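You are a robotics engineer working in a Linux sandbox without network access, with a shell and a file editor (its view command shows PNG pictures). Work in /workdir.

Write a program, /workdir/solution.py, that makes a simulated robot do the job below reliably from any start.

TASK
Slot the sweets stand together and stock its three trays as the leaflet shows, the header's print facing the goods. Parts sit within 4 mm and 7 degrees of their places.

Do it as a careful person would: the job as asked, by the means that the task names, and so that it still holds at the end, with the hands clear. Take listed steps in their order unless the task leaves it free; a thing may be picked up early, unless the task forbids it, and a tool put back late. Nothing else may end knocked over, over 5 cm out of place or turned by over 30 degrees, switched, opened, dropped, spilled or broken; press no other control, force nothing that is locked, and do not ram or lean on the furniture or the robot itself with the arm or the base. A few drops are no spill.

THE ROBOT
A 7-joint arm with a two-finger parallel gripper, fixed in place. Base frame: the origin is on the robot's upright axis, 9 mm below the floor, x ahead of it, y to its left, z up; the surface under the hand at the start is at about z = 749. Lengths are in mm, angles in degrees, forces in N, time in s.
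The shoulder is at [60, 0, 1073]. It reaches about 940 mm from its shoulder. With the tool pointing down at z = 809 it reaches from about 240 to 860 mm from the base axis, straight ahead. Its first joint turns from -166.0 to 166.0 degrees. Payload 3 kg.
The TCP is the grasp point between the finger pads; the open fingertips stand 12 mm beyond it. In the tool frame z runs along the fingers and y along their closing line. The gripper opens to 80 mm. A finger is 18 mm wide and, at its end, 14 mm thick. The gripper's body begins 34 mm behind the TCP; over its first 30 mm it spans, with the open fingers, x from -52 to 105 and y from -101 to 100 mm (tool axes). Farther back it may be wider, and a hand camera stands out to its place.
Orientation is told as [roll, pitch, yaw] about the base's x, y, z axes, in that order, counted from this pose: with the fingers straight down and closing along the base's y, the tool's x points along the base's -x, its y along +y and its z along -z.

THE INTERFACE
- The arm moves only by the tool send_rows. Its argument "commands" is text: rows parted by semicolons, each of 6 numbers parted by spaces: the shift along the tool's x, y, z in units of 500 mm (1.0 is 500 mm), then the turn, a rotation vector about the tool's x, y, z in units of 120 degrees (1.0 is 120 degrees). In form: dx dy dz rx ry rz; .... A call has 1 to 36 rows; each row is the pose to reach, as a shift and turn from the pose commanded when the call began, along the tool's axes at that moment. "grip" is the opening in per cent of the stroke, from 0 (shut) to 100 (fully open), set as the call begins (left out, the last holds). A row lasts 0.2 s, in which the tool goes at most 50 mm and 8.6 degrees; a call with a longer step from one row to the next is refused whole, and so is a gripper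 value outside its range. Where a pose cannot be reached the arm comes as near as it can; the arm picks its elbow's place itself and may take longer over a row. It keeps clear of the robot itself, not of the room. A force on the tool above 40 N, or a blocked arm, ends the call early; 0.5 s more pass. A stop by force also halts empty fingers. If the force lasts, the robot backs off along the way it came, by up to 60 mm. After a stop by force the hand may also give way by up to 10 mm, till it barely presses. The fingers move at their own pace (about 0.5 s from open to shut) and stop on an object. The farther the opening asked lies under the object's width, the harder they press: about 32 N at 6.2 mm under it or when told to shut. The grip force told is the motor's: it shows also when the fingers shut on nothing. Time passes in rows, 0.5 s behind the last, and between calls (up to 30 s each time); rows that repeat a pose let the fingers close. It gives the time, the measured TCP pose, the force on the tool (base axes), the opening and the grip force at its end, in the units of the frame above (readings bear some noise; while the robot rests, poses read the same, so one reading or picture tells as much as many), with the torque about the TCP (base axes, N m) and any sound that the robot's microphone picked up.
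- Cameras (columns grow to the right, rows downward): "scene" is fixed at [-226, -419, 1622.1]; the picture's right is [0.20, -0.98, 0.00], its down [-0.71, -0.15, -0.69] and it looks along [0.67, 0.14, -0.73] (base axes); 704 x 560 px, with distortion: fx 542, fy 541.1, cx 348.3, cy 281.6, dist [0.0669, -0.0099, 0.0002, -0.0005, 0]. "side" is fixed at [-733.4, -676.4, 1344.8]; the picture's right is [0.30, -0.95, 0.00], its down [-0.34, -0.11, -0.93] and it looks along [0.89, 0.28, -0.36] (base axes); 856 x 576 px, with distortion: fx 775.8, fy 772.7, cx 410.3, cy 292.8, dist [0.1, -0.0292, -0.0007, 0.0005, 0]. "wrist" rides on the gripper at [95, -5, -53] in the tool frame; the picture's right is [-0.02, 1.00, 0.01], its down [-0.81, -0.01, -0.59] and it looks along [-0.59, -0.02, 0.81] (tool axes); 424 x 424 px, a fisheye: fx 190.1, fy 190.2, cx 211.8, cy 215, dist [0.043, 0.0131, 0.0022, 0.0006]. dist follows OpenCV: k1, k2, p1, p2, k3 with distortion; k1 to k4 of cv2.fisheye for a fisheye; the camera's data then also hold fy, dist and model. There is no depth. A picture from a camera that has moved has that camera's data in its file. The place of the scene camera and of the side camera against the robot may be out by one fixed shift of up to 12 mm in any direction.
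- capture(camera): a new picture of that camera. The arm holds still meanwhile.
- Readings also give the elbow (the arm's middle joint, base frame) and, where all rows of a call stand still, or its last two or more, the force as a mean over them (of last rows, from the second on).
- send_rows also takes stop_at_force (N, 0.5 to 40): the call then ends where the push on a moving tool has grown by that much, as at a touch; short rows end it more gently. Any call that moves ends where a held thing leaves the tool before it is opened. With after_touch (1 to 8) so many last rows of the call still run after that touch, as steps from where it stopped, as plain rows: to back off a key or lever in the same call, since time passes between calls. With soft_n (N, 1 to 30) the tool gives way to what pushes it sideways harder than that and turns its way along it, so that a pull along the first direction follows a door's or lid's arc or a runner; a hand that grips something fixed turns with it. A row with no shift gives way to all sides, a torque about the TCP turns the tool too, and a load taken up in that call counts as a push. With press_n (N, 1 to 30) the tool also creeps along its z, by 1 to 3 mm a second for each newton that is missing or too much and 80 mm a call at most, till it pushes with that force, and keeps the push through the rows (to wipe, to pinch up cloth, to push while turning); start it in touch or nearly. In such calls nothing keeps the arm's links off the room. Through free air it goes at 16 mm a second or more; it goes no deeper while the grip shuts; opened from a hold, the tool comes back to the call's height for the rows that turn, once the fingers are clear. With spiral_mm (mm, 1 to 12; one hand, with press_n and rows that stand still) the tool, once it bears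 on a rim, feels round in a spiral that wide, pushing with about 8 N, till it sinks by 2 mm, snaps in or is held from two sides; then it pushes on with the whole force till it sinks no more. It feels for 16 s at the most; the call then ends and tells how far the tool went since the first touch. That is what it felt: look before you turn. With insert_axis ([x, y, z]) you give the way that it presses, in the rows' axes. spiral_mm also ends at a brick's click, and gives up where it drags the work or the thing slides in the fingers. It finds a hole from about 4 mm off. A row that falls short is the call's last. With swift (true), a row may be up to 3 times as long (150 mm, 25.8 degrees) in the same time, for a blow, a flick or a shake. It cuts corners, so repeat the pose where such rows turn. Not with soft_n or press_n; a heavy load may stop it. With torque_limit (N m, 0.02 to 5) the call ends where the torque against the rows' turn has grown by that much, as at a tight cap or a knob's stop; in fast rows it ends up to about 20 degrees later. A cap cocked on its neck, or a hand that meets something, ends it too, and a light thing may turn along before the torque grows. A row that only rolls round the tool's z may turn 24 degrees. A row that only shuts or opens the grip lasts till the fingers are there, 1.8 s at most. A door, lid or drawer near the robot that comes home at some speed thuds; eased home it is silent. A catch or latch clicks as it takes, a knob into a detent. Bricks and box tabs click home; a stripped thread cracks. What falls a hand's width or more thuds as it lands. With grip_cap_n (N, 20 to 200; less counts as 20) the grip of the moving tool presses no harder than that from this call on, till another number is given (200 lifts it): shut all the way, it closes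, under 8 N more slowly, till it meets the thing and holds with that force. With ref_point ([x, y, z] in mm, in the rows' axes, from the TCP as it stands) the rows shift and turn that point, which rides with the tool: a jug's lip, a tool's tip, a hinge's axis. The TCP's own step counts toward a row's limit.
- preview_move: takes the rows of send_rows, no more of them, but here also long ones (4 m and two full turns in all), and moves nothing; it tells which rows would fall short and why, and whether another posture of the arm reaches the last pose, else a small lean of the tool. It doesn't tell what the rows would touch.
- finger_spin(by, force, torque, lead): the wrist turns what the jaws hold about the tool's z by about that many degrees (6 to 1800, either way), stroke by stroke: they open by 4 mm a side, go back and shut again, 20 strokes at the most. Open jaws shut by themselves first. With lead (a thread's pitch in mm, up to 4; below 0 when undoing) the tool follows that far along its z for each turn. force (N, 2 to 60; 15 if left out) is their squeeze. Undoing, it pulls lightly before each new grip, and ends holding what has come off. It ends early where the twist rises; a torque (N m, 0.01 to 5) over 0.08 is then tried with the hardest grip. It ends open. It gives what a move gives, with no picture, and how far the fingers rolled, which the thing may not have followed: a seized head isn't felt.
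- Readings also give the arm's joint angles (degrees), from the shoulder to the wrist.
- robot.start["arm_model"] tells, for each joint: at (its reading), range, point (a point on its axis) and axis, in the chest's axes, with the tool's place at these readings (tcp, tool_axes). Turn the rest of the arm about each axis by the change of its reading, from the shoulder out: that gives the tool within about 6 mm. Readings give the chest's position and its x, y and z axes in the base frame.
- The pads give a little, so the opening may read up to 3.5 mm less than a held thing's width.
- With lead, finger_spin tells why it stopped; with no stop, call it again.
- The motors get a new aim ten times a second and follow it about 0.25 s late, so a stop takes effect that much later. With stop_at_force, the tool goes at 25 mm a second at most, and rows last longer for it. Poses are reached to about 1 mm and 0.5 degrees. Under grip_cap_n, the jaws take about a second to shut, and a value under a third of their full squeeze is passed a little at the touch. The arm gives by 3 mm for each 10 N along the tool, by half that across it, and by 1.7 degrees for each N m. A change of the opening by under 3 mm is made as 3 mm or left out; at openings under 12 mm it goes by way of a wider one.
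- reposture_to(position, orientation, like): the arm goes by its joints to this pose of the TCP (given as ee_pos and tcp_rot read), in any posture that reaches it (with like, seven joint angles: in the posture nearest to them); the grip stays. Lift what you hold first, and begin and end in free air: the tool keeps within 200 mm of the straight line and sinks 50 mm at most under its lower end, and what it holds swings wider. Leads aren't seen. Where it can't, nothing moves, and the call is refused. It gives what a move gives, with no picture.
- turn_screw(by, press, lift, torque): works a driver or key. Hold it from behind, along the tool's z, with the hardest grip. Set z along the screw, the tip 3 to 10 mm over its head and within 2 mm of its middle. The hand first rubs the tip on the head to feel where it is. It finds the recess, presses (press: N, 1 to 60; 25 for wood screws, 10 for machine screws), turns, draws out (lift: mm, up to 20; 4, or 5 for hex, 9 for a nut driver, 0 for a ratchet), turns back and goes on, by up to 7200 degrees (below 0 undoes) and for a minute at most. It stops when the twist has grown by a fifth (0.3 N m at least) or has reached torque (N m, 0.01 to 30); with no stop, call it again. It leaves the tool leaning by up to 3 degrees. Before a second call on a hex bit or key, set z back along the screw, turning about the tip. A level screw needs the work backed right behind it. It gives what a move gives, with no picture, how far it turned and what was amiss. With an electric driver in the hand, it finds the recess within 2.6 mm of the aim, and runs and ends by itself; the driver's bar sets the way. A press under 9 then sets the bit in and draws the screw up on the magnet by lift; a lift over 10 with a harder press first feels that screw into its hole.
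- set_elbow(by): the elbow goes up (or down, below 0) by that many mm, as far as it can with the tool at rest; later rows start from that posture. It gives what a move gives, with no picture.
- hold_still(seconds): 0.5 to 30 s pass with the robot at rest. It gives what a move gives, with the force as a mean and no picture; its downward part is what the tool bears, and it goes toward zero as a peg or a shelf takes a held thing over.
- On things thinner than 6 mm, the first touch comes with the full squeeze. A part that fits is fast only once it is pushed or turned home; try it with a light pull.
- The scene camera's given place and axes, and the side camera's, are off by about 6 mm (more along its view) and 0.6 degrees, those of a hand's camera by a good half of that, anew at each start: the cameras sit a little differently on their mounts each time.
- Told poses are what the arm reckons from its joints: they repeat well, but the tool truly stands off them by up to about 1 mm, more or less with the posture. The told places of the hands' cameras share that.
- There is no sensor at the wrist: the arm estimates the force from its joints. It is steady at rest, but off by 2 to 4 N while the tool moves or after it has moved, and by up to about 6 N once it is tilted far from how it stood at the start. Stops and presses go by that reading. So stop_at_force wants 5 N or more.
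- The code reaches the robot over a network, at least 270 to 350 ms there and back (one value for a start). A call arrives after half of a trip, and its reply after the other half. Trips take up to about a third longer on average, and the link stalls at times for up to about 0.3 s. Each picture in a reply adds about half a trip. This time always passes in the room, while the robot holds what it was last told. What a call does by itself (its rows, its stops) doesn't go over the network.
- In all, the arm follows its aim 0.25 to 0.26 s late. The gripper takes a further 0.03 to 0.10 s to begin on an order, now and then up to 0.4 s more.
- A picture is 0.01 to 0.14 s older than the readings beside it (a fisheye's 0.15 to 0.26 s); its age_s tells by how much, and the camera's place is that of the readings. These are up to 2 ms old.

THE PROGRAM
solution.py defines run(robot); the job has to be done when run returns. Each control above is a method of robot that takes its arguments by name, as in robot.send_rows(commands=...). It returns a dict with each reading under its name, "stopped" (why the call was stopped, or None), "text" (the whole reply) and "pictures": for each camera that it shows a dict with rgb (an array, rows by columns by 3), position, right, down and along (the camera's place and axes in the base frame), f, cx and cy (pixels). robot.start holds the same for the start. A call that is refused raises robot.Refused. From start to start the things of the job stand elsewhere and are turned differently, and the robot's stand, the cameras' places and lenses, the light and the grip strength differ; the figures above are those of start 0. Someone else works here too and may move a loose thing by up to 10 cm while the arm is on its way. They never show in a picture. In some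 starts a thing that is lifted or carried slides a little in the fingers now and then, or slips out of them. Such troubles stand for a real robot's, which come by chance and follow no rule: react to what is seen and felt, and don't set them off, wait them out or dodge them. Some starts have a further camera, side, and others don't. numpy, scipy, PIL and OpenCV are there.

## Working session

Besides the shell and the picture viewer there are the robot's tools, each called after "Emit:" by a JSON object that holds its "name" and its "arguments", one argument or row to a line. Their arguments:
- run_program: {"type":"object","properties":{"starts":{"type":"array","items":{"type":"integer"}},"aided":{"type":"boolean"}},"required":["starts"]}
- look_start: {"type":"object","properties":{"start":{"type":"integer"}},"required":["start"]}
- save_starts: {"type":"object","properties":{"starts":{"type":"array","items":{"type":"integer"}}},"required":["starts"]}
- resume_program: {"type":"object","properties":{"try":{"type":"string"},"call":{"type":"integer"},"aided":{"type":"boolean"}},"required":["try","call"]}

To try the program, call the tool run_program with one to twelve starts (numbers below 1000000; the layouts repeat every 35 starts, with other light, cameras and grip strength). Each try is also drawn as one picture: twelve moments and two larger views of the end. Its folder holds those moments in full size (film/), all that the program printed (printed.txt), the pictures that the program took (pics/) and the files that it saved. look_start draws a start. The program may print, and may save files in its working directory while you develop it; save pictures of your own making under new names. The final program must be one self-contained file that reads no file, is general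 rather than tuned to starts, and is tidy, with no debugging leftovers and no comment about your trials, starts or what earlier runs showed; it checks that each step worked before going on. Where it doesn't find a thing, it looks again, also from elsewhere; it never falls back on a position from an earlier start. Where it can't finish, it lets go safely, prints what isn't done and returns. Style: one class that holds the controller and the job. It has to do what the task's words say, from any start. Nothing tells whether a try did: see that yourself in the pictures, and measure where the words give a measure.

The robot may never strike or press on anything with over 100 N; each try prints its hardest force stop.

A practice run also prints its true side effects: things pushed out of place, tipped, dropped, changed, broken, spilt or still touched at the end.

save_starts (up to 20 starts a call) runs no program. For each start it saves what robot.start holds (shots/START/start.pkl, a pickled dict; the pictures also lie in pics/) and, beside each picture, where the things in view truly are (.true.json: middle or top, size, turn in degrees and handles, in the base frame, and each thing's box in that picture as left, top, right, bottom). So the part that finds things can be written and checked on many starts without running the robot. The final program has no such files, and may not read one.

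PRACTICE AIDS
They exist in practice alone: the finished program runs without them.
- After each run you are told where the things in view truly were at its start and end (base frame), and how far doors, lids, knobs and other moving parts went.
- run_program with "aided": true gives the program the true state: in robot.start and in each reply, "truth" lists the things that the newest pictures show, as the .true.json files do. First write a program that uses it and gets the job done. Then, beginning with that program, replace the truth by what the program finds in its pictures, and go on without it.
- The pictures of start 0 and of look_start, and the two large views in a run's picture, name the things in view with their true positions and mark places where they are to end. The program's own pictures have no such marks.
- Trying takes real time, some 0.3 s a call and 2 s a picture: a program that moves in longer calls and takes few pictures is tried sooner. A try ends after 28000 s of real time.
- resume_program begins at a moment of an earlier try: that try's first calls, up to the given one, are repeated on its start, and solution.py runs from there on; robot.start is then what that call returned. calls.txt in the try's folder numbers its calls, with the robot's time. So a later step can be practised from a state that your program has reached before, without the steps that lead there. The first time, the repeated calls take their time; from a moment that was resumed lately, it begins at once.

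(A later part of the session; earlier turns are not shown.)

```bash
cd /workdir && cat src/d_move.py src/e_find.py
```

```text
    # ---------------------------------------------------------------------------------- moving

    def stance(self, pose):
        """A tool pose as the arm sees it: radius, bearing, height, two leans and the twist."""
        way = pose[:3, 3] - self.shoulder
        local = turn(-heading(way) * Z) @ pose @ FINGERS_DOWN
        lean = tilt(local[:3, 2])
        twist = wrapped(heading((turn(-lean) @ local)[:3, 0]) - MID_TWIST) + MID_TWIST
        return np.array([norm(way[:2]), heading(way), way[2], lean[0], lean[1], twist])

    def present_stance(self):
        """The tool's stance, with the twist counted the way round that the wrist has gone."""
        stance = self.stance(self.tool)
        stance[5] -= 360 * round((stance[5] + self.reading["joint angles"][6]) / 360)
        return stance

    def posed(self, stance):
        radius, bearing, height, sideways, inward, twist = stance
        return (shift(*self.shoulder) @ turn(bearing * Z) @ shift(radius, 0, height)
                @ turn([sideways, inward, 0]) @ turn(twist * Z) @ FINGERS_DOWN)

    def arm(self, pose):
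        """Where the top of the hand, the wrist and the elbow are at a tool pose."""
        top = carried(pose, -HAND_LENGTH * Z)
        across = np.cross(pose[:3, 2], np.cross(pose[:3, 2], top - self.shoulder))
        wrist = top + WRIST_OFFSET * across / norm(across)
        way = wrist - self.shoulder
        span = norm(way)
        bend = np.arccos(np.clip((UPPER_ARM ** 2 + span ** 2 - FOREARM ** 2) / (2 * UPPER_ARM * span), -1, 1))
        up = Z - way * way[2] / span ** 2
        return top, wrist, self.shoulder + UPPER_ARM * (np.cos(bend) * way / span + np.sin(bend) * up / norm(up))

    def strain(self, pose):
        """A cost that grows as a tool pose nears the arm's limits, and is endless beyond them."""
        _, wrist, elbow = self.arm(pose)
        _, bearing, _, sideways, inward, twist = self.stance(pose)
        span = norm(wrist - self.shoulder)
        ahead, _, up = carried(turn(-bearing * Z), wrist - elbow)
        bend = np.degrees(np.arctan2(ahead, -up)) - FOREARM_KINK + inward
        swing = np.degrees(np.arctan2(abs(sideways), max(abs(bend), 12)))
        wound = swing + abs(twist - MID_TWIST)
        slack = min(SPAN[1] - span, span - SPAN[0], bend - LEAST_BEND - 0.6 * abs(sideways),
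                    TWIST - max(0, span - 600) / 6 - wound)
        if slack <= 0:
            return np.inf
        return 25 / (slack + 5) + swing / 15 + abs(twist) / 200 + max(0, wound - EASY_TWIST) / 4

    def within_reach(self, stance):
        """The stance, moved in or out as far as it takes for the arm to span it."""
        stance = np.array(stance, float)
        for _ in range(3):
            span = norm(self.arm(self.posed(stance))[1] - self.shoulder)
            stance[0] += np.clip(span, *SPAN) - span
        return stance

    def relief(self, margin, without=None, floor=0):
        """A map of how high things stand over the table, each of them widened by a margin."""
        columns = []
        for part in self.parts:
            if part is not without:
                corners = carried(self.sized(part.pose), box_corners(part.shape.boxes))
                columns += [corners.reshape(-1, 3)] if part.shape.round else list(corners)
        heights = np.zeros((2 * ROOM, 2 * ROOM), np.float32)
        for corners in sorted(columns, key=lambda corners: corners[:, 2].max()):
            outline = cv2.convexHull(((corners[:, :2] + ROOM) * 16).astype(np.int32))
            height = corners[:, 2].max() - self.table
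            cv2.fillConvexPoly(heights, outline, height, shift=4)
            cv2.polylines(heights, [outline], True, height, 2 * margin - 1, shift=4)
        return Record(heights=heights, margin=margin, floor=floor)

    def overlap(self, relief, points):
        """How far the points have to rise to be clear of everything by the map's margin."""
        columns, rows = (points[:, :2] + ROOM + 0.5).astype(int).clip(0, 2 * ROOM - 1).T
        return (relief.heights[rows, columns].clip(relief.floor) - points[:, 2]).max() + self.table + relief.margin

    def bulk(self, pose, opening):
        """Points on the hand and the forearm at a tool pose."""
        top, wrist, elbow = self.arm(pose)
        forearm, left = np.linspace(wrist, elbow, 9)[:5], np.cross(Z, wrist - self.shoulder)
        links = np.vstack([top, forearm, forearm + FOREARM_BULGE * left / norm(left)])
        return np.vstack([carried(pose, hand_skin(round(opening))), (links[:, None] + LINK).reshape(-1, 3)])

    def stepped(self, goal, point=(0, 0, 0), weights=np.eye(2), give=0.3):
        """The motors go by whole millimetres along the base's axes and by TURN_STEP about them.
        Gives the pose on that grid which takes a point of the tool nearest to where the goal has it."""
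        angles = amount(goal @ inv(self.tool))[3:]
        options = []
        for turns in itertools.product((-1, 0, 1), repeat=3):
            turned = ((angles / TURN_STEP).round() + turns) * TURN_STEP
            pose = about(shift(*self.tool[:3, 3]), turn(turned)) @ self.tool
            way = carried(goal, point) - carried(pose, point)
            for steps in way.round() + list(itertools.product((-1, 0, 1), (-1, 0, 1), [0])):
                options.append((norm(np.r_[weights @ (steps - way)[:2], (turned - angles) / give]), shift(*steps) @ pose))
        return min(options, key=lambda option: option[0])[1]

    def send(self, poses, **options):
        """Takes the tool through the poses. Tells whether it got to the end."""
        for first in range(0, len(poses), 30):
            rows = [amount(inv(self.tool) @ pose) / ROW_UNITS for pose in poses[first:first + 30]]
            self.reading = self.robot.send_rows(
                commands="; ".join(" ".join(f"{v:.6f}" for v in row) for row in rows), **options)
            self.note_tool(told_pose(self.reading))
            if self.held and (self.reading["width"] < 1.5 or "left the tool" in self.reading["text"]):
                part, self.held = self.held, None
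                part.pose = self.task.start
                raise Setback(f"the {part.name} slipped out")
            if self.reading["stopped"] or "out of reach" in self.reading["text"]:
                return False
        return True

    def slide(self, *goals, step=20, **options):
        """Takes the tool to the goals in straight lines."""
        poses = [self.tool]
        for goal in goals:
            start = poses[-1]
            way = amount(inv(start) @ goal)
            count = int(max(norm(way[:3]) / step, norm(way[3:]) / min(step, 7.5))) + 1
            poses += [start @ motion(way * (k + 1) / count) for k in range(count)]
        return self.send(poses[1:] + poses[-1:], **options)

    def set_fingers(self, opening, **options):
        self.send([self.tool] * 5, grip=min(100.0, 100 * opening / STROKE), **options)

    def route(self, goal):
        """Poses to a goal over everything in the way, straight up and down at the ends. Goods may
        have been moved, so the route is above their height everywhere."""
        relief = self.relief(TRAVEL_MARGIN, self.held, GOODS_HEIGHT)
        load = np.zeros((0, 3))
        if self.held:
            load = carried(inv(self.tool) @ self.sized(self.held.pose), skin(self.held.shape.boxes, 8))
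        start, end = self.present_stance(), self.stance(goal)
        way = end - start
        length = norm([way[0], np.radians(way[1]) * max(start[0], end[0]), way[2]])
        path = np.linspace(start, end, int(max(length / 30, (abs(way[1] + way[5]) + norm(way[3:5])) / 6)) + 2)
        for stance in path:
            for _ in range(2):
                stance[:] = self.within_reach(stance)
                pose = self.posed(stance)
                points = np.vstack([self.bulk(pose, self.reading["width"]), carried(pose, load)])
                stance[2] += max(0, self.overlap(relief, points))
        path[:, 2] = arch(path[:, 2])
        rise, fall = [np.linspace(low, [*low[:2], high[2], *low[3:]], int(abs(high[2] - low[2]) / 40) + 2)
                      for low, high in ((start, path[0]), (end, path[-1]))]
        return [self.posed(self.within_reach(stance)) for stance in [*rise[1:-1], *path, *fall[-2:0:-1]]] + [goal]

    def travel(self, goal):
        for _ in range(3):
            if self.slide(*self.route(goal), step=45):
                return
            if self.reading["stopped"]:
                break
            self.unwind()
        raise Setback("the arm did not get where it should")

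    def rest_pose(self):
        return self.posed([500, self.stance(self.tool)[1], self.table + 480 - self.shoulder[2], 0, 0, 0])

    def unwind(self):
        """Gives the arm its plain posture back, high above the table."""
        stance = self.present_stance()
        self.slide(*self.route(self.posed([500, stance[1], self.table + 480 - self.shoulder[2], 0, 0, stance[5] / 2])))
        if self.tool[2, 3] < self.table + 400:
            raise Setback("the arm is stuck")
        pose = self.rest_pose()
        self.reading = self.robot.reposture_to(position=pose[:3, 3].tolist(), orientation=[0, 0, stance[1]],
                                               like=[stance[1], 0, 0, 105, 0, 75, 0])
        self.note_tool(told_pose(self.reading))

    def vantage(self, target, distance, twist=0.0, sideways=0.0, inward=0.0):
        """A free tool pose from which the hand's camera looks at a point."""
        pose = self.posed([0, heading(target - self.shoulder), 0, sideways, inward, twist])
        pose = shift(*target - carried(pose, CAMERA + distance * SIGHT)) @ pose
        relief = self.relief(2 * TRAVEL_MARGIN, self.held, GOODS_HEIGHT)
        for _ in range(2):
            pose = self.posed(self.within_reach(self.stance(pose)))
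            pose = shift(z=max(0, self.overlap(relief, self.bulk(pose, STROKE)))) @ pose
        return pose

    def look_from(self, pose):
        self.travel(pose)
        return self.look()

    # --------------------------------------------------------------------------------- finding

    def sweep(self, radius=500, twist=0):
        """Pictures of the whole table, which lies round the middle of the scene camera's view."""
        bearing = heading(self.middle - self.shoulder)
        side = 1 if self.stance(self.tool)[1] < bearing else -1
        height = self.table + 370 - self.shoulder[2]
        return [self.look_from(self.posed([radius, bearing + side * aside, height, 0, 0, twist]))
                for aside in (-55, -33, -11, 11, 33, 55)]

    def survey(self):
        """Finds every thing of the job, with more pictures from elsewhere for those that are missed."""
        self.set_fingers(STROKE)
        views = self.sweep()
        sweeps = [(620, 60), (420, -60)]
        for what, find in [("base", self.find_base), ("leaflet", self.find_leaflet),
                           ("base's front", self.measure_base), ("rack", self.find_rack),
                           ("trays and goods", self.find_loose), ("order of the goods", self.read_leaflet)]:
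            while not find(views):
                if not sweeps:
                    raise Setback(f"cannot make out the {what}")
                views += self.sweep(*sweeps.pop(0))
        self.area = Delaunay([part.pose[:2, 3] for part in self.parts])

    def find_base(self, views):
        found, = self.search(views, self.middle, 480, [self.outline(BASE, COLOURS["base"])], cell=6)
        self.base = new_part("base", found[0][1])
        self.base.seat = np.eye(4)
        return self.fit([[self.base]], views, (20, 20, 0, 0, 0, 5), WIDE, rig=RIG)[0] > 0.5

    def find_leaflet(self, views):
        foot = np.linspace(-Y, Y, 200) * SHEET_WIDTH / 2
        ends = np.vstack([patch(10, side * (SHEET_WIDTH / 2 + 25), 12, 14, 0) for side in (1, -1)])
        wanted = Record(points=foot, ways=np.tile(Y, (200, 1)), yaws=np.arange(0, 360, 2.5), patches=[
            (patch(10, 0, 12, SHEET_WIDTH - 30, 0), COLOURS["paper"]),
            (patch(-14, 0, 12, SHEET_WIDTH, 0), COLOURS["table"]), (ends, COLOURS["table"])])
        scale = self.scale
        for _, pose in self.search(views, self.base.pose[:3, 3], 850, [wanted], cell=5, count=6)[0]:
            self.leaflet = new_part("leaflet", pose @ turn(-SHEET_SLOPE * Y))
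            quality, = self.fit([[self.leaflet]], views, (15, 15, 15, 2, 4, 2), WIDE, rig=(0,) * 6 + (0.04, 0))
            self.leaflet.pose[:3, :3] *= self.scale / scale
            self.scale = scale
            if quality > 0.6:
                self.parts.append(self.leaflet)
                return True
        return False

    def measure_base(self, views):
        """Looks at the base from all sides, which calibrates the camera and shows the front's red strip."""
        views += [self.look_from(self.vantage(self.base.pose[:3, 3], *how)) for how in [
            (300, 180), (300, 90), (340, 0, 25), (340, 0, 0, -25), (340, 0, -25), (300, -90)]]
        quality, = self.fit([[self.base]], views, (20, 20, 0, 0, 0, 5), WIDE, rig=RIG)
        strip = np.linspace([-100.5, -100, 9], [-100.5, 100, 9], 20)
        front, back = [self.shows(views, self.base, carried(turn(a * Z), strip), "print") for a in (0, 180)]
        if back > front:
            self.base.pose = self.base.pose @ turn(180 * Z)
        if quality > 0.6:
            self.parts.append(self.base)
        return quality > 0.6

    def colours(self, views, part, points):
        """The tints of those points of a part that the pictures show."""
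        points = carried(self.sized(part.pose), points)
        return np.vstack([tint(sample(view.rgb, self.pixels(view, points[None]))[0])[
            self.in_sight(view, points, [part] + self.parts)] for view in views])

    def shows(self, views, part, points, colour):
        """How much the points of a part look like a colour, from 0 to 1."""
        alike = likeness(self.colours(views, part, points), COLOURS[colour])
        return alike.sum() / (len(alike) + 1)

    def nearest(self, views, pose, count=6):
        """The pictures that show a place best."""
        place = pose[None, :3, 3]
        return sorted(views, key=lambda view: (not self.in_sight(view, place, [])[0],
                                               norm(self.eye(view)[:3, 3] - place)))[:count]

    def find_rack(self, views):
        """Finds the header by its top edge and tries the ways in which the boards can stand beside it."""
        wanted = self.outline(HEADER, COLOURS["wood"])
        wanted.points = wanted.points + RACK_FLOOR * Z
        wanted.patches = [(patch(0, 0, 2, 260, 85), COLOURS["wood"])]
        tries = []
        for _, pose in self.search(views, self.base.pose[:3, 3], 650, [wanted], count=6)[0]:
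            near = self.nearest(views, pose)
            for side, way in itertools.product((0, 180), repeat=2):
                rack = pose @ turn(side * Z) @ self.offset(-RACK_PITCH)
                slots = [rack @ self.offset(x * RACK_PITCH, 0, RACK_FLOOR) for x in (1, 0, -1)]
                group = [new_part("rack", rack), new_part("header", slots[0])]
                group += [new_part("side board", slot @ turn((90 + way) * Z)) for slot in slots[1:]]
                tries.append((self.fit([group], near, (10, 15, 0, 0, 0, 3), (8, 5, 3, 2))[0], group, near))
        _, group, near = max(tries, key=lambda one: one[0])
        qualities = self.fit([[part] for part in group], near, (3, 3, 0, 0, 0, 0.5), (4, 3, 2, 2))
        if qualities.min() < 0.3:
            return False
        self.parts += group
        self.rack, header = group[:2]
        if self.print_side(views, header) < 0:
            header.pose = header.pose @ turn(180 * Z)
        return True

    def print_side(self, views, header):
        """Above 0 if the print is on the header's front as it is posed, below 0 if on its back."""
        face = carried(shift(-2.3, 0, 60) @ turn(90 * Y), patch(0, 0, 50, 220, 0))
        front, back = [self.shows(views, header, points, "print") - self.shows(views, header, points, "wood")
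                       for points in (face, face * [-1, 1, 1])]
        print("   print", round(front, 2), round(back, 2))
        return front - back

    def find_loose(self, views, centre=None, radius=700):
        """Finds the trays and goods that are not known. Tells whether all are known now."""
        missing = Counter(LOOSE) - Counter(part.name for part in self.parts)
        wanted = [self.outline(SHAPES[name], COLOURS[name]) for name in missing]
        tries = []
        for name, found in zip(missing, self.search(views, self.middle if centre is None else centre, radius, wanted)):
            for score, pose in found:
                part = new_part(name, pose)
                quality, = self.fit([[part]], self.nearest(views, pose), (8, 8, 0, 0, 0, 8), (3, 2, 2))
                if quality > 0.6:
                    tries.append((score * quality ** 2, part))
        for _, part in sorted(tries, key=lambda one: -one[0]):
            if missing[part.name] and not any(self.clash(part, other) for other in self.parts):
                missing[part.name] -= 1
                self.parts.append(part)
        return not +missing

    def clash(self, part, other, depth=2):
        """Whether two parts would be in the same place."""
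        points = carried(inv(self.sized(other.pose)) @ self.sized(part.pose),
                         np.vstack([skin(part.shape.boxes, 12), part.shape.boxes.mean(1)]))
        return depth_in(other.shape.boxes, points).max() > depth

    def read_leaflet(self, views):
        """Reads off the leaflet's view from above which goods go into which pocket."""
        panel = carried(self.sized(self.leaflet.pose), PANEL)
        view = self.look_from(self.vantage(panel, 230, inward=-15))
        self.fit([[self.leaflet]], [view], (6, 6, 6, 1, 2, 1), WIDE)

        def printed(points):
            return sample(view.rgb, self.pixels(view, carried(self.sized(self.leaflet.pose), points)))

        paper = np.median(printed(PANEL + patch(0, 65, 60, 6, 0)[None])[0], axis=0)
        spot = patch(0, 0, 4, 8, 0)
        readings = []
        for slip in itertools.product(range(-9, 10), range(-9, 10), [0]):
            stock, worst = [], 0
            for tier in TIERS:
                spots = PANEL + slip + PANEL_SCALE * np.array([[[tier.x, y, 0]] for y in tier.pockets]) + spot
                seen = tint(printed(spots) * 255 / paper)
                unlike = norm(seen[:, None] - tint([[COLOURS[name]] for name in tier.stock]), axis=3).mean(2)
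                pockets, goods = linear_sum_assignment(unlike)
                stock.append([tier.stock[k] for k in goods])
                worst += unlike[pockets, goods].mean() / len(TIERS)
            readings.append((worst, stock))
        worst, self.stock = min(readings)
        return worst < 0.3

    def stand(self):
        return [part for part in self.parts if part.seat is not None]

    def group_of(self, part):
        """The part with all that moves with it; what stands on the table comes first."""
        racked = [self.rack] + [p for p in self.parts if p.shape in (BOARD, HEADER) and p.seat is None
                                and norm((p.pose - self.rack.pose)[:3, 3]) < 45]
        return next((group for group in (self.stand(), racked) if part in group), [part])

    def shown(self, group, views):
        """How many edge points of a group the best of the pictures should show."""
        return max(sum(len(self.edges(view, part, self.parts)[0]) for part in group) for view in views)

    def strays(self, views, place, radius):
        """Fits the things round a place anew, and gives the groups that the pictures show to have gone."""
        gone = []
        for part in self.parts:
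            group = self.group_of(part)
            if part is self.leaflet or part is not group[0] or norm(part.pose[:2, 3] - place[:2]) > radius:
                continue
            if self.shown(group, views) > 0.25 * sum(len(p.shape.points) for p in group):
                poses = [p.pose for p in group]
                if self.fit([group], self.nearest(views, part.pose), ON_TABLE, NEAR)[0] < 0.5:
                    gone.append(group)
                    for p, pose in zip(group, poses):
                        p.pose = pose
        return gone

    def follow(self, group, views):
        """Finds the stand or the rack again after it has been moved."""
        back = inv(self.sized(group[0].pose))
        points = np.vstack([carried(back @ self.sized(p.pose), p.shape.points) for p in group])
        ways = np.vstack([p.shape.ways @ (inv(group[0].pose) @ p.pose)[:3, :3].T for p in group])
        level = (abs(ways[:, 2]) < 0.1) & (points[:, 2] > 10)
        points[:, 2] = (points[:, 2] / 3).round() * 3
        wanted = Record(points=points[level], ways=ways[level], patches=[],
                        yaws=heading(group[0].pose[:3, 0]) + np.arange(-60, 61, 2.5))
        seats = [inv(group[0].pose) @ part.pose for part in group]
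        tries = []
        for _, pose in self.search(views, group[0].pose[:3, 3], 300, [wanted], count=6)[0]:
            copy = [new_part(part.name, pose @ seat) for part, seat in zip(group, seats)]
            known, self.parts = self.parts, [part for part in self.parts if part not in group]
            tries.append((self.fit([copy], views, ON_TABLE)[0], copy))
            self.parts = known
        quality, copy = max(tries, key=lambda one: one[0])
        if quality > 0.5:
            for part, found in zip(group, copy):
                part.pose = found.pose
        return quality > 0.5

    def take_stock(self, place):
        """Looks round a place, then farther afield, till every thing is known again."""
        place = np.array([*place[:2], self.table])
        views = [self.look_from(self.vantage(place, 320, twist)) for twist in (90, 0, -70)]
        for sweep in [None, (500, 0), (620, 60)]:
            views += self.sweep(*sweep) if sweep else []
            gone = self.strays(views, place, np.inf if sweep else 250)
            self.parts = [part for part in self.parts if [part] not in gone or part in (self.base, self.rack)]
            followed = [self.follow(group, self.nearest(views, group[0].pose))
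                        for group in gone if group[0] in self.parts]
            for part in self.group_of(self.rack)[1:]:
                self.fit([[part]], self.nearest(views, part.pose), HANDLING[part.shape].rest)
            if self.find_loose(views, *(self.middle, 700) if sweep else (place, 300)) and all(followed):
                return
```

```bash
cd /workdir && cat src/f_handle.py
```

```text
    # -------------------------------------------------------------------------------- planning

    def access(self, reliefs, pose, width, plays, drop=0.0):
        """The cheapest way to have the hand round a part at a tool pose: its cost, the fingers'
        opening and how far above the pose the hand has to stay."""
        strain = max(self.strain(pose), self.strain(shift(z=HOVER + 20) @ pose))
        strain += sum(15 * (norm(amount(inv(other) @ pose)) < 20) for other in self.thwarted)
        ways = [(np.inf, 0, 0)]
        for play in plays if strain < np.inf else ():
            opening = np.clip(width + play, 12.5, STROKE)
            points = self.bulk(pose, opening)
            rise = max(0, self.overlap(reliefs[0], points))
            if rise <= drop:
                tight = sum(3 * (self.overlap(relief, points) - relief.margin > rise) for relief in reliefs[1:])
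                ways.append((strain + tight + rise / 2 + 16 / play, opening, rise))
        return min(ways)

    def plan(self, part, goal, start=None):
        """The best way to hold a part both where it is and at a goal, or None."""
        how = HANDLING[part.shape]
        start = part.pose if start is None else start
        reliefs = [self.relief(margin, part) for margin in (1, 3, 7)]
        best = None
        for way in sorted(how.holds, key=lambda way: way.cost):
            bound = (best.cost if best else np.inf) - way.cost
            pose, width = self.offset(*way.place) @ way.pose, way.width * self.scale
            if bound < 3:
                break
            (taking, opening, _), first = min(
                (self.access(reliefs, start @ turn(a * Z) @ pose, width, (18, 12, 6)), a) for a in how.twins)
            if taking >= bound:
                continue
            (putting, release, rise), last = min(
                (self.access(reliefs, goal @ turn(a * Z) @ pose, width, (10, 5), how.drop), a) for a in how.twins)
            if taking + putting < bound:
                best = Record(part=part, cost=way.cost + taking + putting, hold=turn(first * Z) @ pose, width=width,
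                              twin=turn((last - first) * Z), opening=opening, release=release, rise=rise,
                              start=start, seat=None)
        return best

    # -------------------------------------------------------------------------------- handling

    def feel(self, goal):
        """Goes slowly to a pose unless the arm touches something; one stop by force may be noise."""
        arrived = self.slide(self.stepped(goal), step=5, stop_at_force=9)
        if not arrived and "blocked" not in self.reading["text"]:
            arrived = self.slide(self.stepped(goal), step=5, stop_at_force=9)
        if not arrived:
            self.thwarted.append(goal)
        return arrived

    def pick(self, plan):
        part = plan.part
        self.set_fingers(plan.opening)
        grasp = part.pose @ plan.hold
        high = self.overlap(self.relief(TRAVEL_MARGIN, floor=GOODS_HEIGHT), self.bulk(grasp, plan.opening))
        for height in (high, HOVER) if high > HOVER + 25 else (max(high, HOVER),):
            above = self.posed(self.within_reach(self.stance(shift(z=height) @ part.pose @ plan.hold)))
            if height < high:
                self.slide(above)
            else:
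                self.travel(above)
            view = self.look()
            if (self.strays([view], part.pose[:3, 3], 160)
                    or self.fit([[part]], [view], HANDLING[part.shape].rest, NEAR)[0] < 0.5
                    or norm((part.pose @ plan.hold - grasp)[:3, 3]) > 6):
                raise Setback(f"things have moved round the {part.name}")
        if not self.feel(part.pose @ plan.hold):
            raise Setback(f"something is in the way of the {part.name}")
        self.set_fingers(0, grip_cap_n=HANDLING[part.shape].squeeze)
        print("   width", self.reading["width"], round(plan.width, 1), self.reading["finger_force"])
        if abs(self.reading["width"] - plan.width) > min(4, plan.width / 2):
            self.set_fingers(plan.opening)
            raise Setback(f"the fingers missed the {part.name}")
        slip = amount(inv(self.tool) @ part.pose @ plan.hold) * [1, 0, 1, 0, 1, 0]
        self.held, self.grip, self.task = part, motion(slip) @ inv(plan.hold), plan
        plan.start, part.pose, part.seat = part.pose, self.tool @ self.grip, None

    def sight_held(self, view):
        """Fits the held part: close to how it was gripped, unless it has plainly slid since."""
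        part = self.held
        frame = shift(*self.tool[:3, 3]) @ turn((heading(self.tool[:3, 1]) - 90) * Z)
        gripped = part.pose = self.tool @ self.grip
        firm, = self.fit([[part]], [view], (0.3, 0.25, 0.05, 0.1, 0.2, 0.1), (3, 2, 2), frame)
        best, pose = firm + HANDLING[part.shape].doubt, part.pose
        for angle in (0, 2.5, -2.5, 5, -5, 8, -8):
            part.pose = about(frame, turn(angle * Y)) @ gripped
            quality, = self.fit([[part]], [view], (0, 0.25, 4, 0.1, 4, 0.1), WIDE, frame)
            if quality > best:
                best, pose, self.grip = quality, part.pose, inv(self.tool) @ part.pose
        part.pose = pose

    def fit_stand(self, views):
        stand = self.stand()
        if self.shown(stand, views) > 60 and all(
                self.fit([stand], views, (3, 3, 0.3, 0, 0, 1), reaches)[0] < least
                for reaches, least in ((NEAR, 0.75), (WIDE, 0.5))):
            raise Setback("the stand has moved")

    def sight(self, support):
        """Sees in one picture where the held part is and where it is to go."""
        view = self.look()
        self.sight_held(view)
        self.fit_stand([view])
        if support.shape not in (BASE, BOARD):
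            self.fit([[support]], [view], HANDLING[support.shape].play, (3, 2, 2))

    def release(self, opening):
        self.held = None
        self.set_fingers(opening)
        self.slide(shift(z=HOVER) @ self.tool, step=8)

    def support(self, model, place):
        """The part of the stand that bears a part at a place on the base."""
        return min((part for part in self.stand() if part.shape is BEARERS[model]),
                   key=lambda part: norm(part.seat[:3, 3] - place))

    def entries(self, plan, seat):
        """The held part's gates, with the parts that they lead into, and its tipped pose on the
        base. The end of a tray or of the header that is away from the camera goes first."""
        how = HANDLING[plan.part.shape]
        flip = turn(180 * Z * (plan.hold[1, 0] > 0.5))
        entries = []
        for gate in how.gates:
            point = carried(flip, gate.point) * self.scale
            place = carried(self.offset(z=gate.rim) @ seat @ plan.twin, point)
            support = self.support(plan.part.shape, place)
            entries.append(Record(gate=gate, point=point, support=support, nudges=iter(NUDGES),
                                  rim=carried(inv(support.seat), place)))
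        return entries, seat @ plan.twin @ about(flip, turn(how.tip))

    def gap(self, entry):
        """The way from a gate's point on the held part to its rim."""
        return carried(entry.support.pose, entry.rim) - carried(self.held.pose, entry.point)

    def passed(self, entry):
        return self.gap(entry)[2] > entry.gate.depth / 2

    def enter(self, entry, tipped):
        """One try to pass a gate. The arm gives where the part meets the rim; it is then lifted again."""
        part, axes = self.held, self.base.pose[:2, :2]
        nudge = next(entry.nudges, None)
        if nudge is None:
            raise Setback(f"the {part.name} does not go in")
        point = carried(inv(self.tool) @ part.pose, entry.point)
        goal = self.tool if tipped is None else self.base.pose @ tipped @ inv(part.pose) @ self.tool
        target = carried(entry.support.pose, entry.rim) + [*axes @ (nudge * entry.gate.search), 2.5]
        above = self.stepped(shift(*target - carried(goal, point)) @ goal, point, (axes / entry.gate.slack).T,
                             0.01 if tipped is None else (0.5, 0.5, 0.3))
        stroke = entry.gate.depth + 2.5
        self.slide(above, above, shift(z=-stroke) @ above, step=2, stop_at_force=2 * entry.gate.depth)
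        print("   gate", entry.gate.point[1:], nudge.round(1), self.passed(entry), (-self.gap(entry) @ self.base.pose[:3, :3]).round(1), "stop" if self.reading["stopped"] else self.reading["ft_force"][2])
        if not self.passed(entry):
            self.slide(shift(z=round(self.gap(entry)[2] + 4) if self.reading["stopped"] else stroke + 1) @ self.tool)

    def insert(self, plan):
        """Takes the held part to its seat, through one gate after the other, and lets go."""
        part, seat = plan.part, plan.seat
        entries, tipped = self.entries(plan, seat)
        rim = entries[0].gate.rim * self.scale + 2.1 * norm(HANDLING[part.shape].tip)

        def over(height):
            return shift(z=height) @ self.base.pose @ tipped @ inv(part.pose) @ self.tool

        ahead = about(self.base.pose, shift(0 if part.name in GOODS else -8))
        points = carried(self.sized(ahead @ self.base.pose @ tipped), skin(part.shape.boxes, 4))
        high = max(rim + 8, self.overlap(self.relief(6, part), points)) + 12
        self.travel(ahead @ over(high))
        self.sight(entries[0].support)
        self.slide(self.stepped(over(high)))
        if not self.feel(over(rim + 4)):
            raise Setback(f"something is in the place of the {part.name}")
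        while not all(map(self.passed, entries)):
            self.sight(entries[0].support)
            entry = next((entry for entry in entries if not self.passed(entry)), entries[-1])
            self.enter(entry, tipped if entry is entries[0] else None)

        level = self.base.pose @ seat @ plan.twin
        level[:2, 3] = part.pose[:2, 3]
        for force in (10, 22):
            goal = shift(z=plan.rise - (1.5 if part.name in GOODS else 3)) @ level @ inv(part.pose) @ self.tool
            if len(entries) == 1:
                goal = shift(z=round((goal - self.tool)[2, 3])) @ self.tool
            if (self.slide(self.stepped(goal, (inv(self.tool) @ part.pose)[:3, 3]), step=2, stop_at_force=force)
                    or (part.pose - level)[2, 3] < plan.rise + 1):
                break
        print("   off", amount(about(inv(self.base.pose @ seat), part.pose @ inv(self.base.pose @ seat @ plan.twin))).round(1), self.reading["ft_force"])
        if (part.pose - level)[2, 3] > plan.rise + 3:
            self.sight_held(self.look())
            ends = carried(self.sized(part.pose), part.shape.size * [[0.5, 0.5, 0], [-0.5, -0.5, 0]])
            print("   ends", (ends[:, 2] - level[2, 3]).round(1))
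            if ends[:, 2].max() - level[2, 3] > 0.75 * entries[-1].gate.rim * self.scale:
                raise Setback(f"the {part.name} has caught on the rim")
        self.release(plan.release)
        part.pose, part.seat = level @ inv(plan.twin), seat
        if part.shape is BOARD:
            self.press_home(part)
        if part.name in GOODS and self.open_steps():
            self.check_seats([part], [self.look()])
            if part.seat is seat:
                return
            part.pose, part.seat = self.base.pose @ seat, seat
        self.inspect()
        if part.seat is None:
            raise Setback(f"the {part.name} does not sit right")

    def press_home(self, board):
        """Presses with shut fingers on a board's front tab, which the tight slot holds back."""
        reliefs = [self.relief(margin) for margin in (1, 7, 14)]
        poses = [board.pose @ self.offset(*way.place) @ way.pose for way in PRESSES]
        costs = [way.cost + self.access(reliefs, pose, 0, [12])[0] for way, pose in zip(PRESSES, poses)]
        pose = poses[np.argmin(costs)]
        if min(costs) < np.inf:
            self.travel(shift(z=30) @ pose)
            self.set_fingers(0)
            self.slide(shift(z=-7) @ pose, step=3, stop_at_force=25)
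            print("   press", round(min(costs), 1), self.stance(pose).round(), (self.tool - pose)[:3, 3].round(1), self.reading["ft_force"])
            self.slide(shift(z=30) @ pose, step=8)

    def check_seats(self, parts, views):
        """Fits parts of the stand in and over their seats; those that are not in them lose their seat."""
        self.fit_stand(views)
        bearers = [BEARERS[part.shape] for part in self.stand()[1:]]
        for part in parts:
            how, seated = HANDLING[part.shape], part.pose
            rim = how.gates[-1].rim
            fits = [(self.fit([[part]], views, how.play, NEAR)[0] + 0.1, part.pose)]
            if part.shape in bearers:
                continue
            for lift, angles in [(rim / 2, how.askew), (rim / 2, -how.askew), (rim, 0 * X)]:
                part.pose = seated @ motion([0, 0, lift, *angles])
                fits.append((self.fit([[part]], views, (2,) * 6, NEAR)[0], part.pose))
            quality, part.pose = max(fits, key=lambda one: one[0])
            error = carried(inv(self.base.pose @ part.seat), part.pose[:3, 3])
            print("   sits", part.name, np.round([f[0] for f in fits], 2), error.round(1), (tilt(part.pose[:3, 2]) @ self.base.pose[:3, :3]).round(1)[:2])
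            highest = abs(error[2]) + abs(part.pose[2, :2]) @ part.shape.size[:2] / 2
            if quality < 0.55 or norm(error[:2]) > 7 or highest > 3.5 or norm(tilt(part.pose[:3, 2])) > 5:
                part.seat = None

    def inspect(self):
        """Looks at the stand from above each of its sides and checks all that is in it."""
        views = []
        for y in SIDES:
            target = carried(self.sized(self.base.pose), [20, 0.8 * y, 90])
            twist = self.stance(shift(*target - self.base.pose[:3, 3]) @ self.base.pose @ FINGERS_DOWN)[5]
            views.append(self.look_from(self.vantage(target, 270, np.clip(twist, -90, 180))))
        self.fit_stand(views)
        self.fit([[self.base]], views, ON_TABLE, (3, 2, 2))
        self.check_seats(self.stand()[1:], views)
        for part in self.stand():
            if part.shape is HEADER and self.print_side(views, part) < -0.3:
                part.pose, part.seat = part.pose @ turn(180 * Z), None

    def set_down(self, plan, spot):
        """Stands the held part on the table."""
        def over(height):
            return shift(z=height) @ spot @ plan.twin @ inv(self.held.pose) @ self.tool

        self.travel(over(20))
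        self.sight_held(self.look())
        self.slide(over(15), over(-3), step=2, stop_at_force=8)
        self.release(plan.release)
        plan.part.pose = spot @ plan.twin

    def free_spots(self, part):
        """Upright poses on the table with room round them, well away from the leaflet, from the
        stand and from all that lies behind the stand."""
        def ground(parts):
            return np.vstack([carried(self.sized(p.pose), skin(p.shape.boxes, 15)) - self.shoulder for p in parts])[:, :2]

        grid = np.array([radius * turn(bearing * Z)[:2, 0]
                         for radius in range(380, 720, 20) for bearing in range(-120, 120, 2)])
        grid = grid[self.area.find_simplex(self.shoulder[:2] + grid) >= 0]
        tall = np.vstack([factor * ground([self.base, self.leaflet]) for factor in (1, 1.3, 1.6)])
        room = np.minimum(cKDTree(ground(p for p in self.parts if p is not part)).query(grid)[0],
                          cKDTree(tall).query(grid)[0] - 80).clip(None, part.shape.size.max() / 2 + 90)
        grid += self.shoulder[:2]
        order = np.argsort(norm(grid - part.pose[:2, 3], axis=1) / 30 - room)
        return [shift(*grid[k], self.table) @ turn(yaw * Z) for k in order[:12:4] for yaw in range(0, 180, 30)]

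    def move_aside(self, part, goal=None):
        """Takes a part to a free spot, and to one from which it can be taken to its goal, if given."""
        for spot in self.free_spots(part):
            plan = self.plan(part, spot)
            if plan and (goal is None or self.plan(part, goal, spot)):
                self.pick(plan)
                self.set_down(plan, spot)
                return True
        return False

    def draw_rack(self):
        """Draws the rack a little nearer by one of its boards, if a part in it is hard to reach."""
        group = self.group_of(self.rack)
        centre = shift(*self.rack.pose[:3, 3])
        inward = (self.shoulder - centre[:3, 3]) * [1, 1, 0]

        def toil(part, pose):
            return np.array([max(self.strain(shift(z=z) @ pose @ self.offset(*way.place) @ way.pose)
                                 for z in (0, HOVER + 40)) + way.cost / 2 for way in HANDLING[part.shape].holds])

        putting = [np.max([toil(part, self.base.pose @ seat) for name, seat in itertools.chain(*self.steps)
                           if name == part.name], axis=0) for part in group[1:]]

        def effort(change):
            return sum(min(toil(part, change @ part.pose) + rest) for part, rest in zip(group[1:], putting))

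        bound = effort(np.eye(4)) - 14
        moves = []
        for pull, angle in itertools.product((0, 14, 28, 40), (0, -8, 8, -16, 16, -22, 22)):
            change = shift(*pull * inward / norm(inward)) @ about(centre, turn(angle * Z))
            cost = pull / 8 + abs(angle) / 4
            if cost + 8 < bound:
                moves.append((cost + effort(change), change))
        for cost, change in sorted(moves, key=lambda move: move[0]):
            if cost >= bound:
                return
            if any(self.clash(new_part(part.name, change @ part.pose), other, -8)
                   for part in group for other in self.parts if other not in group):
                continue
            plans = [plan for part in group[1:] if (plan := self.plan(part, part.pose))]
            if plans:
                plan = min(plans, key=lambda plan: plan.cost)
                print("   draw", amount(inv(centre) @ change @ centre).round(), cost, bound)
                self.pick(plan)
                start = self.tool
                self.feel(shift(z=2) @ change @ self.tool)
                self.release(plan.opening)
                for part in group:
                    part.pose = change @ (part.pose if part is not plan.part else start @ self.grip)
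                return

    # --------------------------------------------------------------------------------- the job

    def list_steps(self):
        """The leaflet's steps; each has the names and seats of the parts that it adds."""
        self.steps = [[("side board", self.offset(0, y, SLOT_FLOOR)) for y in SIDES[::-1]]]
        self.steps += [[(tier.tray, self.offset(tier.x, 0, SLOT_FLOOR + tier.z))] for tier in TIERS]
        self.steps += [[("header", self.offset(POST, 0, SLOT_FLOOR + 130))]]
        self.steps += [[(name, self.offset(tier.x, y, SLOT_FLOOR + tier.z + POCKET_FLOOR))
                        for name, y in zip(stock, tier.pockets)] for tier, stock in zip(TIERS, self.stock)]

    def open_steps(self):
        steps = [[(name, seat) for name, seat in step if not any(part.seat is seat for part in self.parts)]
                 for step in self.steps]
        return [step for step in steps if step]

    def spare(self, name):
        return [part for part in self.parts if part.name == name and part.seat is None]

    def clear_surroundings(self):
        """Moves those goods away that the hand could not get at once the stand is up."""
        coming = [new_part(name, self.base.pose @ seat) for step in self.open_steps() for name, seat in step
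                  if name not in GOODS]
        for part in [part for part in self.parts if coming and part.name in GOODS]:
            if part not in self.moved_aside and norm((part.pose - self.base.pose)[:2, 3]) < 400:
                known, self.parts = self.parts, [self.leaflet, *self.stand(), *coming]
                plan = self.plan(part, part.pose)
                self.parts = known
                if (plan is None or plan.cost > 26) and self.move_aside(part):
                    self.moved_aside.append(part)

    def add_part(self, step):
        """Puts in one of the parts of a step, or makes it possible to."""
        for name, seat in step:
            plans = [plan for part in self.spare(name) if (plan := self.plan(part, self.base.pose @ seat))]
            if plans:
                plan = min(plans, key=lambda plan: plan.cost)
                plan.seat = seat
                self.pick(plan)
                self.slide(shift(z=25) @ self.tool, step=6)
                self.insert(plan)
                return
        for name, seat in step:
            if any(self.move_aside(part, self.base.pose @ seat) for part in self.spare(name) if name in LOOSE):
                return
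        wanted = [part for name, _ in step for part in self.spare(name)]
        beside = [(norm((part.pose - other.pose)[:2, 3]) - other.shape.size[1] / 2, part)
                  for other in wanted for name in set(LOOSE) for part in self.spare(name) if part not in wanted]
        if not any(far < 130 and self.move_aside(part) for far, part in sorted(beside, key=lambda one: one[0])):
            raise Setback(f"cannot get hold of the {step[0][0]}")

    def recover(self):
        """Finds things again after a setback. Goods and trays in the hand go back to the table."""
        place = self.tool[:3, 3]
        self.slide(shift(z=25) @ self.tool, step=4)
        self.take_stock(place)
        if self.held and self.held.name in LOOSE and self.task.start[2, 3] < self.table + 3:
            self.put_back()

    def put_back(self):
        self.task.release = self.task.opening
        self.set_down(self.task, self.task.start @ inv(self.task.twin))

    def build(self):
        setbacks, in_doubt = 0, False
        while self.open_steps():
            try:
                if in_doubt:
                    self.recover()
                    in_doubt = False
                if self.held:
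                    self.insert(self.task)
                    continue
                if norm(self.reading["elbow"] - self.arm(self.tool)[2]) > 130:
                    self.unwind()
                if len(self.group_of(self.rack)) == 4 and not self.rack_drawn:
                    self.draw_rack()
                    self.rack_drawn = True
                self.clear_surroundings()
                self.add_part(self.open_steps()[0])
                setbacks = 0
            except Setback as setback:
                print("SETBACK", setback)
                setbacks, in_doubt = setbacks + 1, True
                if setbacks > 3:
                    raise
```

```bash
cd /workdir && cat devrun.py off.py stub_full.py rep.sh sim.py ed.py build.sh
```

```text
"""dev harness: logs the calls, traces the fits, keeps checkpoints"""
import sys,pickle,time,traceback,copy,glob,os
sys.path.insert(0,'/workdir')
import numpy as np,cv2,sol
np.set_printoptions(suppress=True)
from sol import *
def show(T): return np.r_[T[:3,3],Rotation.from_matrix(T[:3,:3]).as_euler('xyz',degrees=True)].round(1).tolist()
def strip(r):
    r=dict(r)
    if r.get('pictures'): r['pictures']={k:{**v,'rgb':cv2.imencode('.png',np.asarray(v['rgb']))[1]} for k,v in r['pictures'].items()}
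    return r
def dress(r):
    r=dict(r)
    if r.get('pictures'): r['pictures']={k:{**v,'rgb':cv2.imdecode(v['rgb'],1)} for k,v in r['pictures'].items()}
    return r
class Log:
    def __init__(s,r): s.r=r;s.start=r.start;s.Refused=r.Refused;s.f=open('log.pkl','wb');s.n=0;pickle.dump(('start',{},strip(r.start)),s.f)
    def __getattr__(s,m):
        def call(**k):
            o=getattr(s.r,m)(**k);s.n+=1;pickle.dump((m,k,strip(o)),s.f);s.f.flush()
            if m!='capture' and (o['stopped'] and k.get('stop_at_force')!=10 or 'out of reach' in o['text'] or 'sound' in o['text'] or 'spiral_mm' in k):
                print('  !%d'%s.n,o['ft_force'],[l.replace('the force on the tool changed by as much as was asked','F').split('; the commanded')[0] for l in o['text'].split('\n') if l.split(':')[0] not in KNOWN])
            return o
        return call
KNOWN={'t','ee_pos','tcp_rot','ft_force','ft_torque','width','finger_force','joint angles','elbow','chest position','chest axes',"joints allow a turn about the tool's z of"}
def read(f):
    L=[];f=open(f,'rb')
    try:
        while 1:L.append(pickle.load(f))
    except (EOFError,pickle.UnpicklingError): return L
class End(BaseException):pass
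class Replay:
    class Refused(Exception):pass
    def __init__(s,d,n=0): s.L=read(d+'/log.pkl');s.start=dress(s.L[0][2]);s.n=n
    def __getattr__(s,m):
        def call(**k):
            s.n+=1
            if s.n>=len(s.L): raise End
            if m=='capture':
                while s.L[s.n][0]!=m: s.S.reading=s.L[s.n][2];s.n+=1
            elif s.L[s.n][0]=='capture': s.n-=1;return s.S.reading
            return dress(s.L[s.n][2])
        return call
ALL=dict(SHAPES,base=BASE,rack=RACK,leaflet=LEAFLET)
class P(pickle.Pickler):
    def persistent_id(s,o):
        for k,v in ALL.items():
            if o is v: return k
        for k,v in enumerate(TIERS):
            if o is v: return k
class U(pickle.Unpickler):
    def persistent_load(s,k): return TIERS[k] if isinstance(k,int) else ALL[k]
import io
def freeze(o): b=io.BytesIO();P(b).dump(o);return b.getvalue()
def thaw(b): return U(io.BytesIO(b)).load()
class Dev(SweetsStand):
    quiet=True;store=None
    def state(s): return freeze({k:({a:b for a,b in v.items() if a!='pictures'} if k=='reading' else v) for k,v in s.__dict__.items() if k not in('robot','store')})
    def look(s,*a,**k):
        v=super().look(*a,**k);v.n=s.robot.n
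        if s.store: pickle.dump(('look',v.n,s.state()),s.store);s.store.flush()
        return v
    def mark(s,name):
        print('== %s @%d t=%.0f cpu=%.0f'%(name,s.robot.n,s.reading['t'],time.process_time()))
        if s.store: pickle.dump(('mark',s.robot.n,s.state()),s.store);s.store.flush()
    def add_part(s,step):
        s.mark(step[0][0]);super().add_part(step)
    def pick(s,p):
        T=p.part.pose@p.hold
        print('   plan',p.part.name,'cost %.1f open %d/%d rise %.1f'%(p.cost,p.opening-p.width,p.release-p.width,p.rise),show(p.hold@FINGERS_DOWN),s.stance(T).round().tolist());super().pick(p)
    def sight_held(s,v):
        g=s.grip;super().sight_held(v)
        if s.grip is not g: print('   SLID',v.n,amount(s.grip@inv(g)).round(1).tolist())
    def move_aside(s,p,*a):
        o=super().move_aside(p,*a);print('ASIDE',p.name,o);return o
    def unwind(s): print('UNWIND',s.reading['joint angles']);super().unwind()
    def strays(s,*a):
        g=super().strays(*a)
        if g: print('GONE',[(x[0].name,x[0].pose[:2,3].round().tolist()) for x in g],s.robot.n)
        return g
    def find_loose(s,*a):
        n=len(s.parts);o=super().find_loose(*a)
        if s.area: print('FOUND',o,[(p.name,show(p.pose)) for p in s.parts[n:]])
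        return o
    def fit(s,groups,views,*a,**k):
        old=[g[0].pose for g in groups];q=super().fit(groups,views,*a,**k)
        if not s.quiet and sys._getframe(1).f_code.co_name in('fit_stand','sight','pick') and (min(q)<.7 or norm((old[0]-groups[0][0].pose)[:3,3])>1.5):
            print('   fit',sys._getframe(1).f_code.co_name,[v.n for v in views][-3:],'; '.join('%s q%.2f %s'%(g[0].name,x,amount(inv(o)@g[0].pose).round(1).tolist()) for g,o,x in zip(groups,old,q)))
        return q
def blank(robot,st):
    S=Dev.__new__(Dev);S.__init__(Record(start=pickle.load(open('/workdir/shots/0/start.pkl','rb'))));S.__dict__.update(thaw(st));S.robot=robot;return S
def at(d,n):
    """offline: the state just before picture n, and that picture"""
    d=glob.glob('/workdir/runs/'+d+'*')[0]
    if d not in CACHE: CACHE[d]=(read(d+'/states.pkl'),Replay(d))
    st,r=CACHE[d];k,n,b=[x for x in st if x[0]=='look' and x[1]>=n][0]
    r.n=n-1;S=blank(r,b);r.S=S;S.quiet=True;return S,S.look(**r.L[n][1])
CACHE={}
def begin(robot,resume=None):
    r=Log(robot)
    if resume:
        S=blank(r,[x for x in read('/workdir/runs/%s/states.pkl'%resume[0]) if x[0]=='mark' and x[1]==resume[1]][0][2])
        if 'ee_pos' in robot.start: S.reading=robot.start
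    else: S=Dev(r)
    S.store=open('states.pkl','wb');return S
from devrun import *
from common import tile,truth
def overlay(S,view,parts=None,f=2,crop=None,gain=1):
    im=cv2.resize(np.asarray(view.lens['rgb'])[...,::-1],None,fx=f,fy=f,interpolation=cv2.INTER_CUBIC)
    im=np.clip(im*float(gain),0,255).astype(np.uint8)
    for p in (S.parts if parts is None else parts):
        P,_=S.edges(view,p,S.parts)
        for x,y in np.round((S.pixels(view,P)+.5)*f-.5).astype(int): im[y,x]=(0,255,0) if p is not S.held else (255,255,0)
    if crop: im=im[crop[1]*f:crop[3]*f,crop[0]*f:crop[2]*f].copy()
    cv2.putText(im,str(view.n),(0,15),0,.6,(0,255,255),2)
    return im
def save(ims,n): cv2.imwrite('/workdir/v/a.png',tile(ims,n))
def looks(d):
    at(d,0);return [x[1] for x in CACHE[glob.glob('/workdir/runs/'+d+'*')[0]][0] if x[0]=='look']
def peaks(S,v,part,a,b,w,th=6):
    """edge positions along a line a..b in the part's frame, averaged over +-w"""
    a,b=np.array(a,float),np.array(b,float);n=int(norm(b-a)*20);L=np.linspace(a,b,n);P=L[None]+np.linspace(-1,1,9)[:,None,None]*np.array(w)
    p=sample(v.rgb,S.pixels(v,carried(S.sized(part.pose),P)),cv2.INTER_CUBIC).mean(0)
    from scipy.ndimage import gaussian_filter1d as G;from scipy.signal import find_peaks
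    g=norm(G(p,3,axis=0,order=1),axis=1)*20;k=find_peaks(g,height=th*3,distance=14)[0];ax=abs(b-a).argmax()
    return L[k,ax].round(2).tolist()
def zoom(d,n,f=5,w=55):
    S,v=at(d,n);c=S.pixels(v,S.held.pose[None,:3,3])[0].astype(int).clip(w,424-w)
    return overlay(S,v,f=f,crop=(c[0]-w,c[1]-w,c[0]+w,c[1]+w),gain=1.2)
def why(S,p,pose,sel=lambda w:True,play=6):
    R=S.relief(1,p);how=HANDLING[p.shape]
    for w in how.holds:
        for a in list(how.twins)[:2]:
            if not sel(w): continue
            T=pose@turn(a*Z)@S.offset(*w.place)@w.pose;P=S.bulk(T,max(12.5,w.width*S.scale+play))
            c,r=(P[:,:2]+ROOM+.5).astype(int).T;o=R.heights[r,c]-P[:,2]+S.table+1;k=o.argmax()
            print('     ',a,show(w.pose@FINGERS_DOWN)[2:],'strain %.1f'%S.strain(T),S.stance(T).round()[[0,3,4,5]],'lift %.1f'%o[k],carried(inv(T),P[k]).round())
def track(d,names=('board','tray')):
    """changes of the true places during an aided run"""
    L=read(glob.glob('/workdir/runs/'+d+'*')[0]+'/log.pkl');seen=set()
    for n,(m,k,o) in enumerate(L):
        for t in o.get('truth') or []:
            key=(t['name'],tuple(t['centre']),t['yaw'],t['tilt'],tuple(t['foot_top_z']))
            if key not in seen and any(x in t['name'] for x in names):
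                seen.add(key)
                if n>30: print(n,*key)
def log(d): at(d,0);return CACHE[glob.glob('/workdir/runs/'+d+'*')[0]][1].L
def calls(d,a,b):
    for n,(m,k,o) in list(enumerate(log(d)))[a:b]:
        print(n,m[:4],{x:y for x,y in k.items() if x not in('commands','camera')},*([] if m=='capture' else [o['ee_pos'],o['tcp_rot'],o['ft_force'],o['width'],(o['stopped'] or '')[:30]]))
def true(d,n,name): return [(t['centre'],t['yaw'],t['tilt']) for t in log(d)[n][2].get('truth',[]) if name in t['name']]
import sys; sys.path.insert(0,'/workdir')
from devrun import *
def run(robot):
    S=begin(robot)
    sys.stdout=open('out.txt','w',buffering=1)
    try:
        S.survey();S.list_steps();S.quiet=False;S.mark('surveyed')
        S.build();S.mark('DONE')
    except Exception: print('FAILED',traceback.format_exc()[-600:])
# brief report of a batch
for d in runs/$1_start*; do echo "## $d steps $(grep -c '^== ' $d/out.txt) misses $(grep -c 'gate.*False' $d/out.txt) $(grep "= DONE" $d/out.txt)"
grep -E "SETBACK|GONE|FOUND .*\[.+\]|ends|leant|ASIDE|draw|Error|Refused|sound|reach$2" $d/out.txt | cut -c1-170 | uniq -c | head -${3:-14}; done
"""offline: planning only, on surveyed layouts (optionally with base and rack turned/shifted)"""
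from off import *
class Sim(Dev):
    def pick(s,p): s.log.append((p.part.name,p.cost,p.rise));s.grip=inv(p.hold);s.tool=p.part.pose@p.hold
    def slide(s,*a,**k): return True
    def feel(s,*a): s.log.append(('DRAW',0,0));return True
    def release(s,*a): pass
    def insert(s,p): p.part.pose,p.part.seat=s.base.pose@p.seat,p.seat
    def set_down(s,p,spot): p.part.pose=spot;s.log.append(('ASIDE '+p.part.name,0,0))
    def move_aside(s,*a): return SweetsStand.move_aside(s,*a)
    def unwind(s): pass
    def mark(s,n):
        if len(s.log)>60: raise End
    def recover(s): raise End
def surveyed(d): return [x for x in read(d+'/states.pkl') if x[0]=='mark'][0][2]
def sim(st,mod=None):
    S=blank(None,st);S.__class__=Sim;S.log=[]
    if mod and not mod(S): return
    try: S.build();r='ok'
    except End: r='FAIL'
    return r,[(n,round(c)) for n,c,_ in S.log if c>28 or c==0],S
if __name__=='__main__':
    for a in sys.argv[1:]:
        for d in sorted(glob.glob('runs/'+a)): print(d,*sim(surveyed(d))[:2],flush=True)
def edit(p,*pairs):
    """(old,new) or ((from,upto),new)"""
    p='/workdir/'+p;s=open(p).read()
    for a,b in pairs:
        if isinstance(a,tuple):
            i=s.index(a[0]);j=s.index(a[1],i) if a[1] else len(s);s=s[:i]+b+s[j:]
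        else:
            assert a in s,(p,a);s=s.replace(a,b)
    open(p,'w').write(s)
cat /workdir/src/*.py > /workdir/sol.py
```

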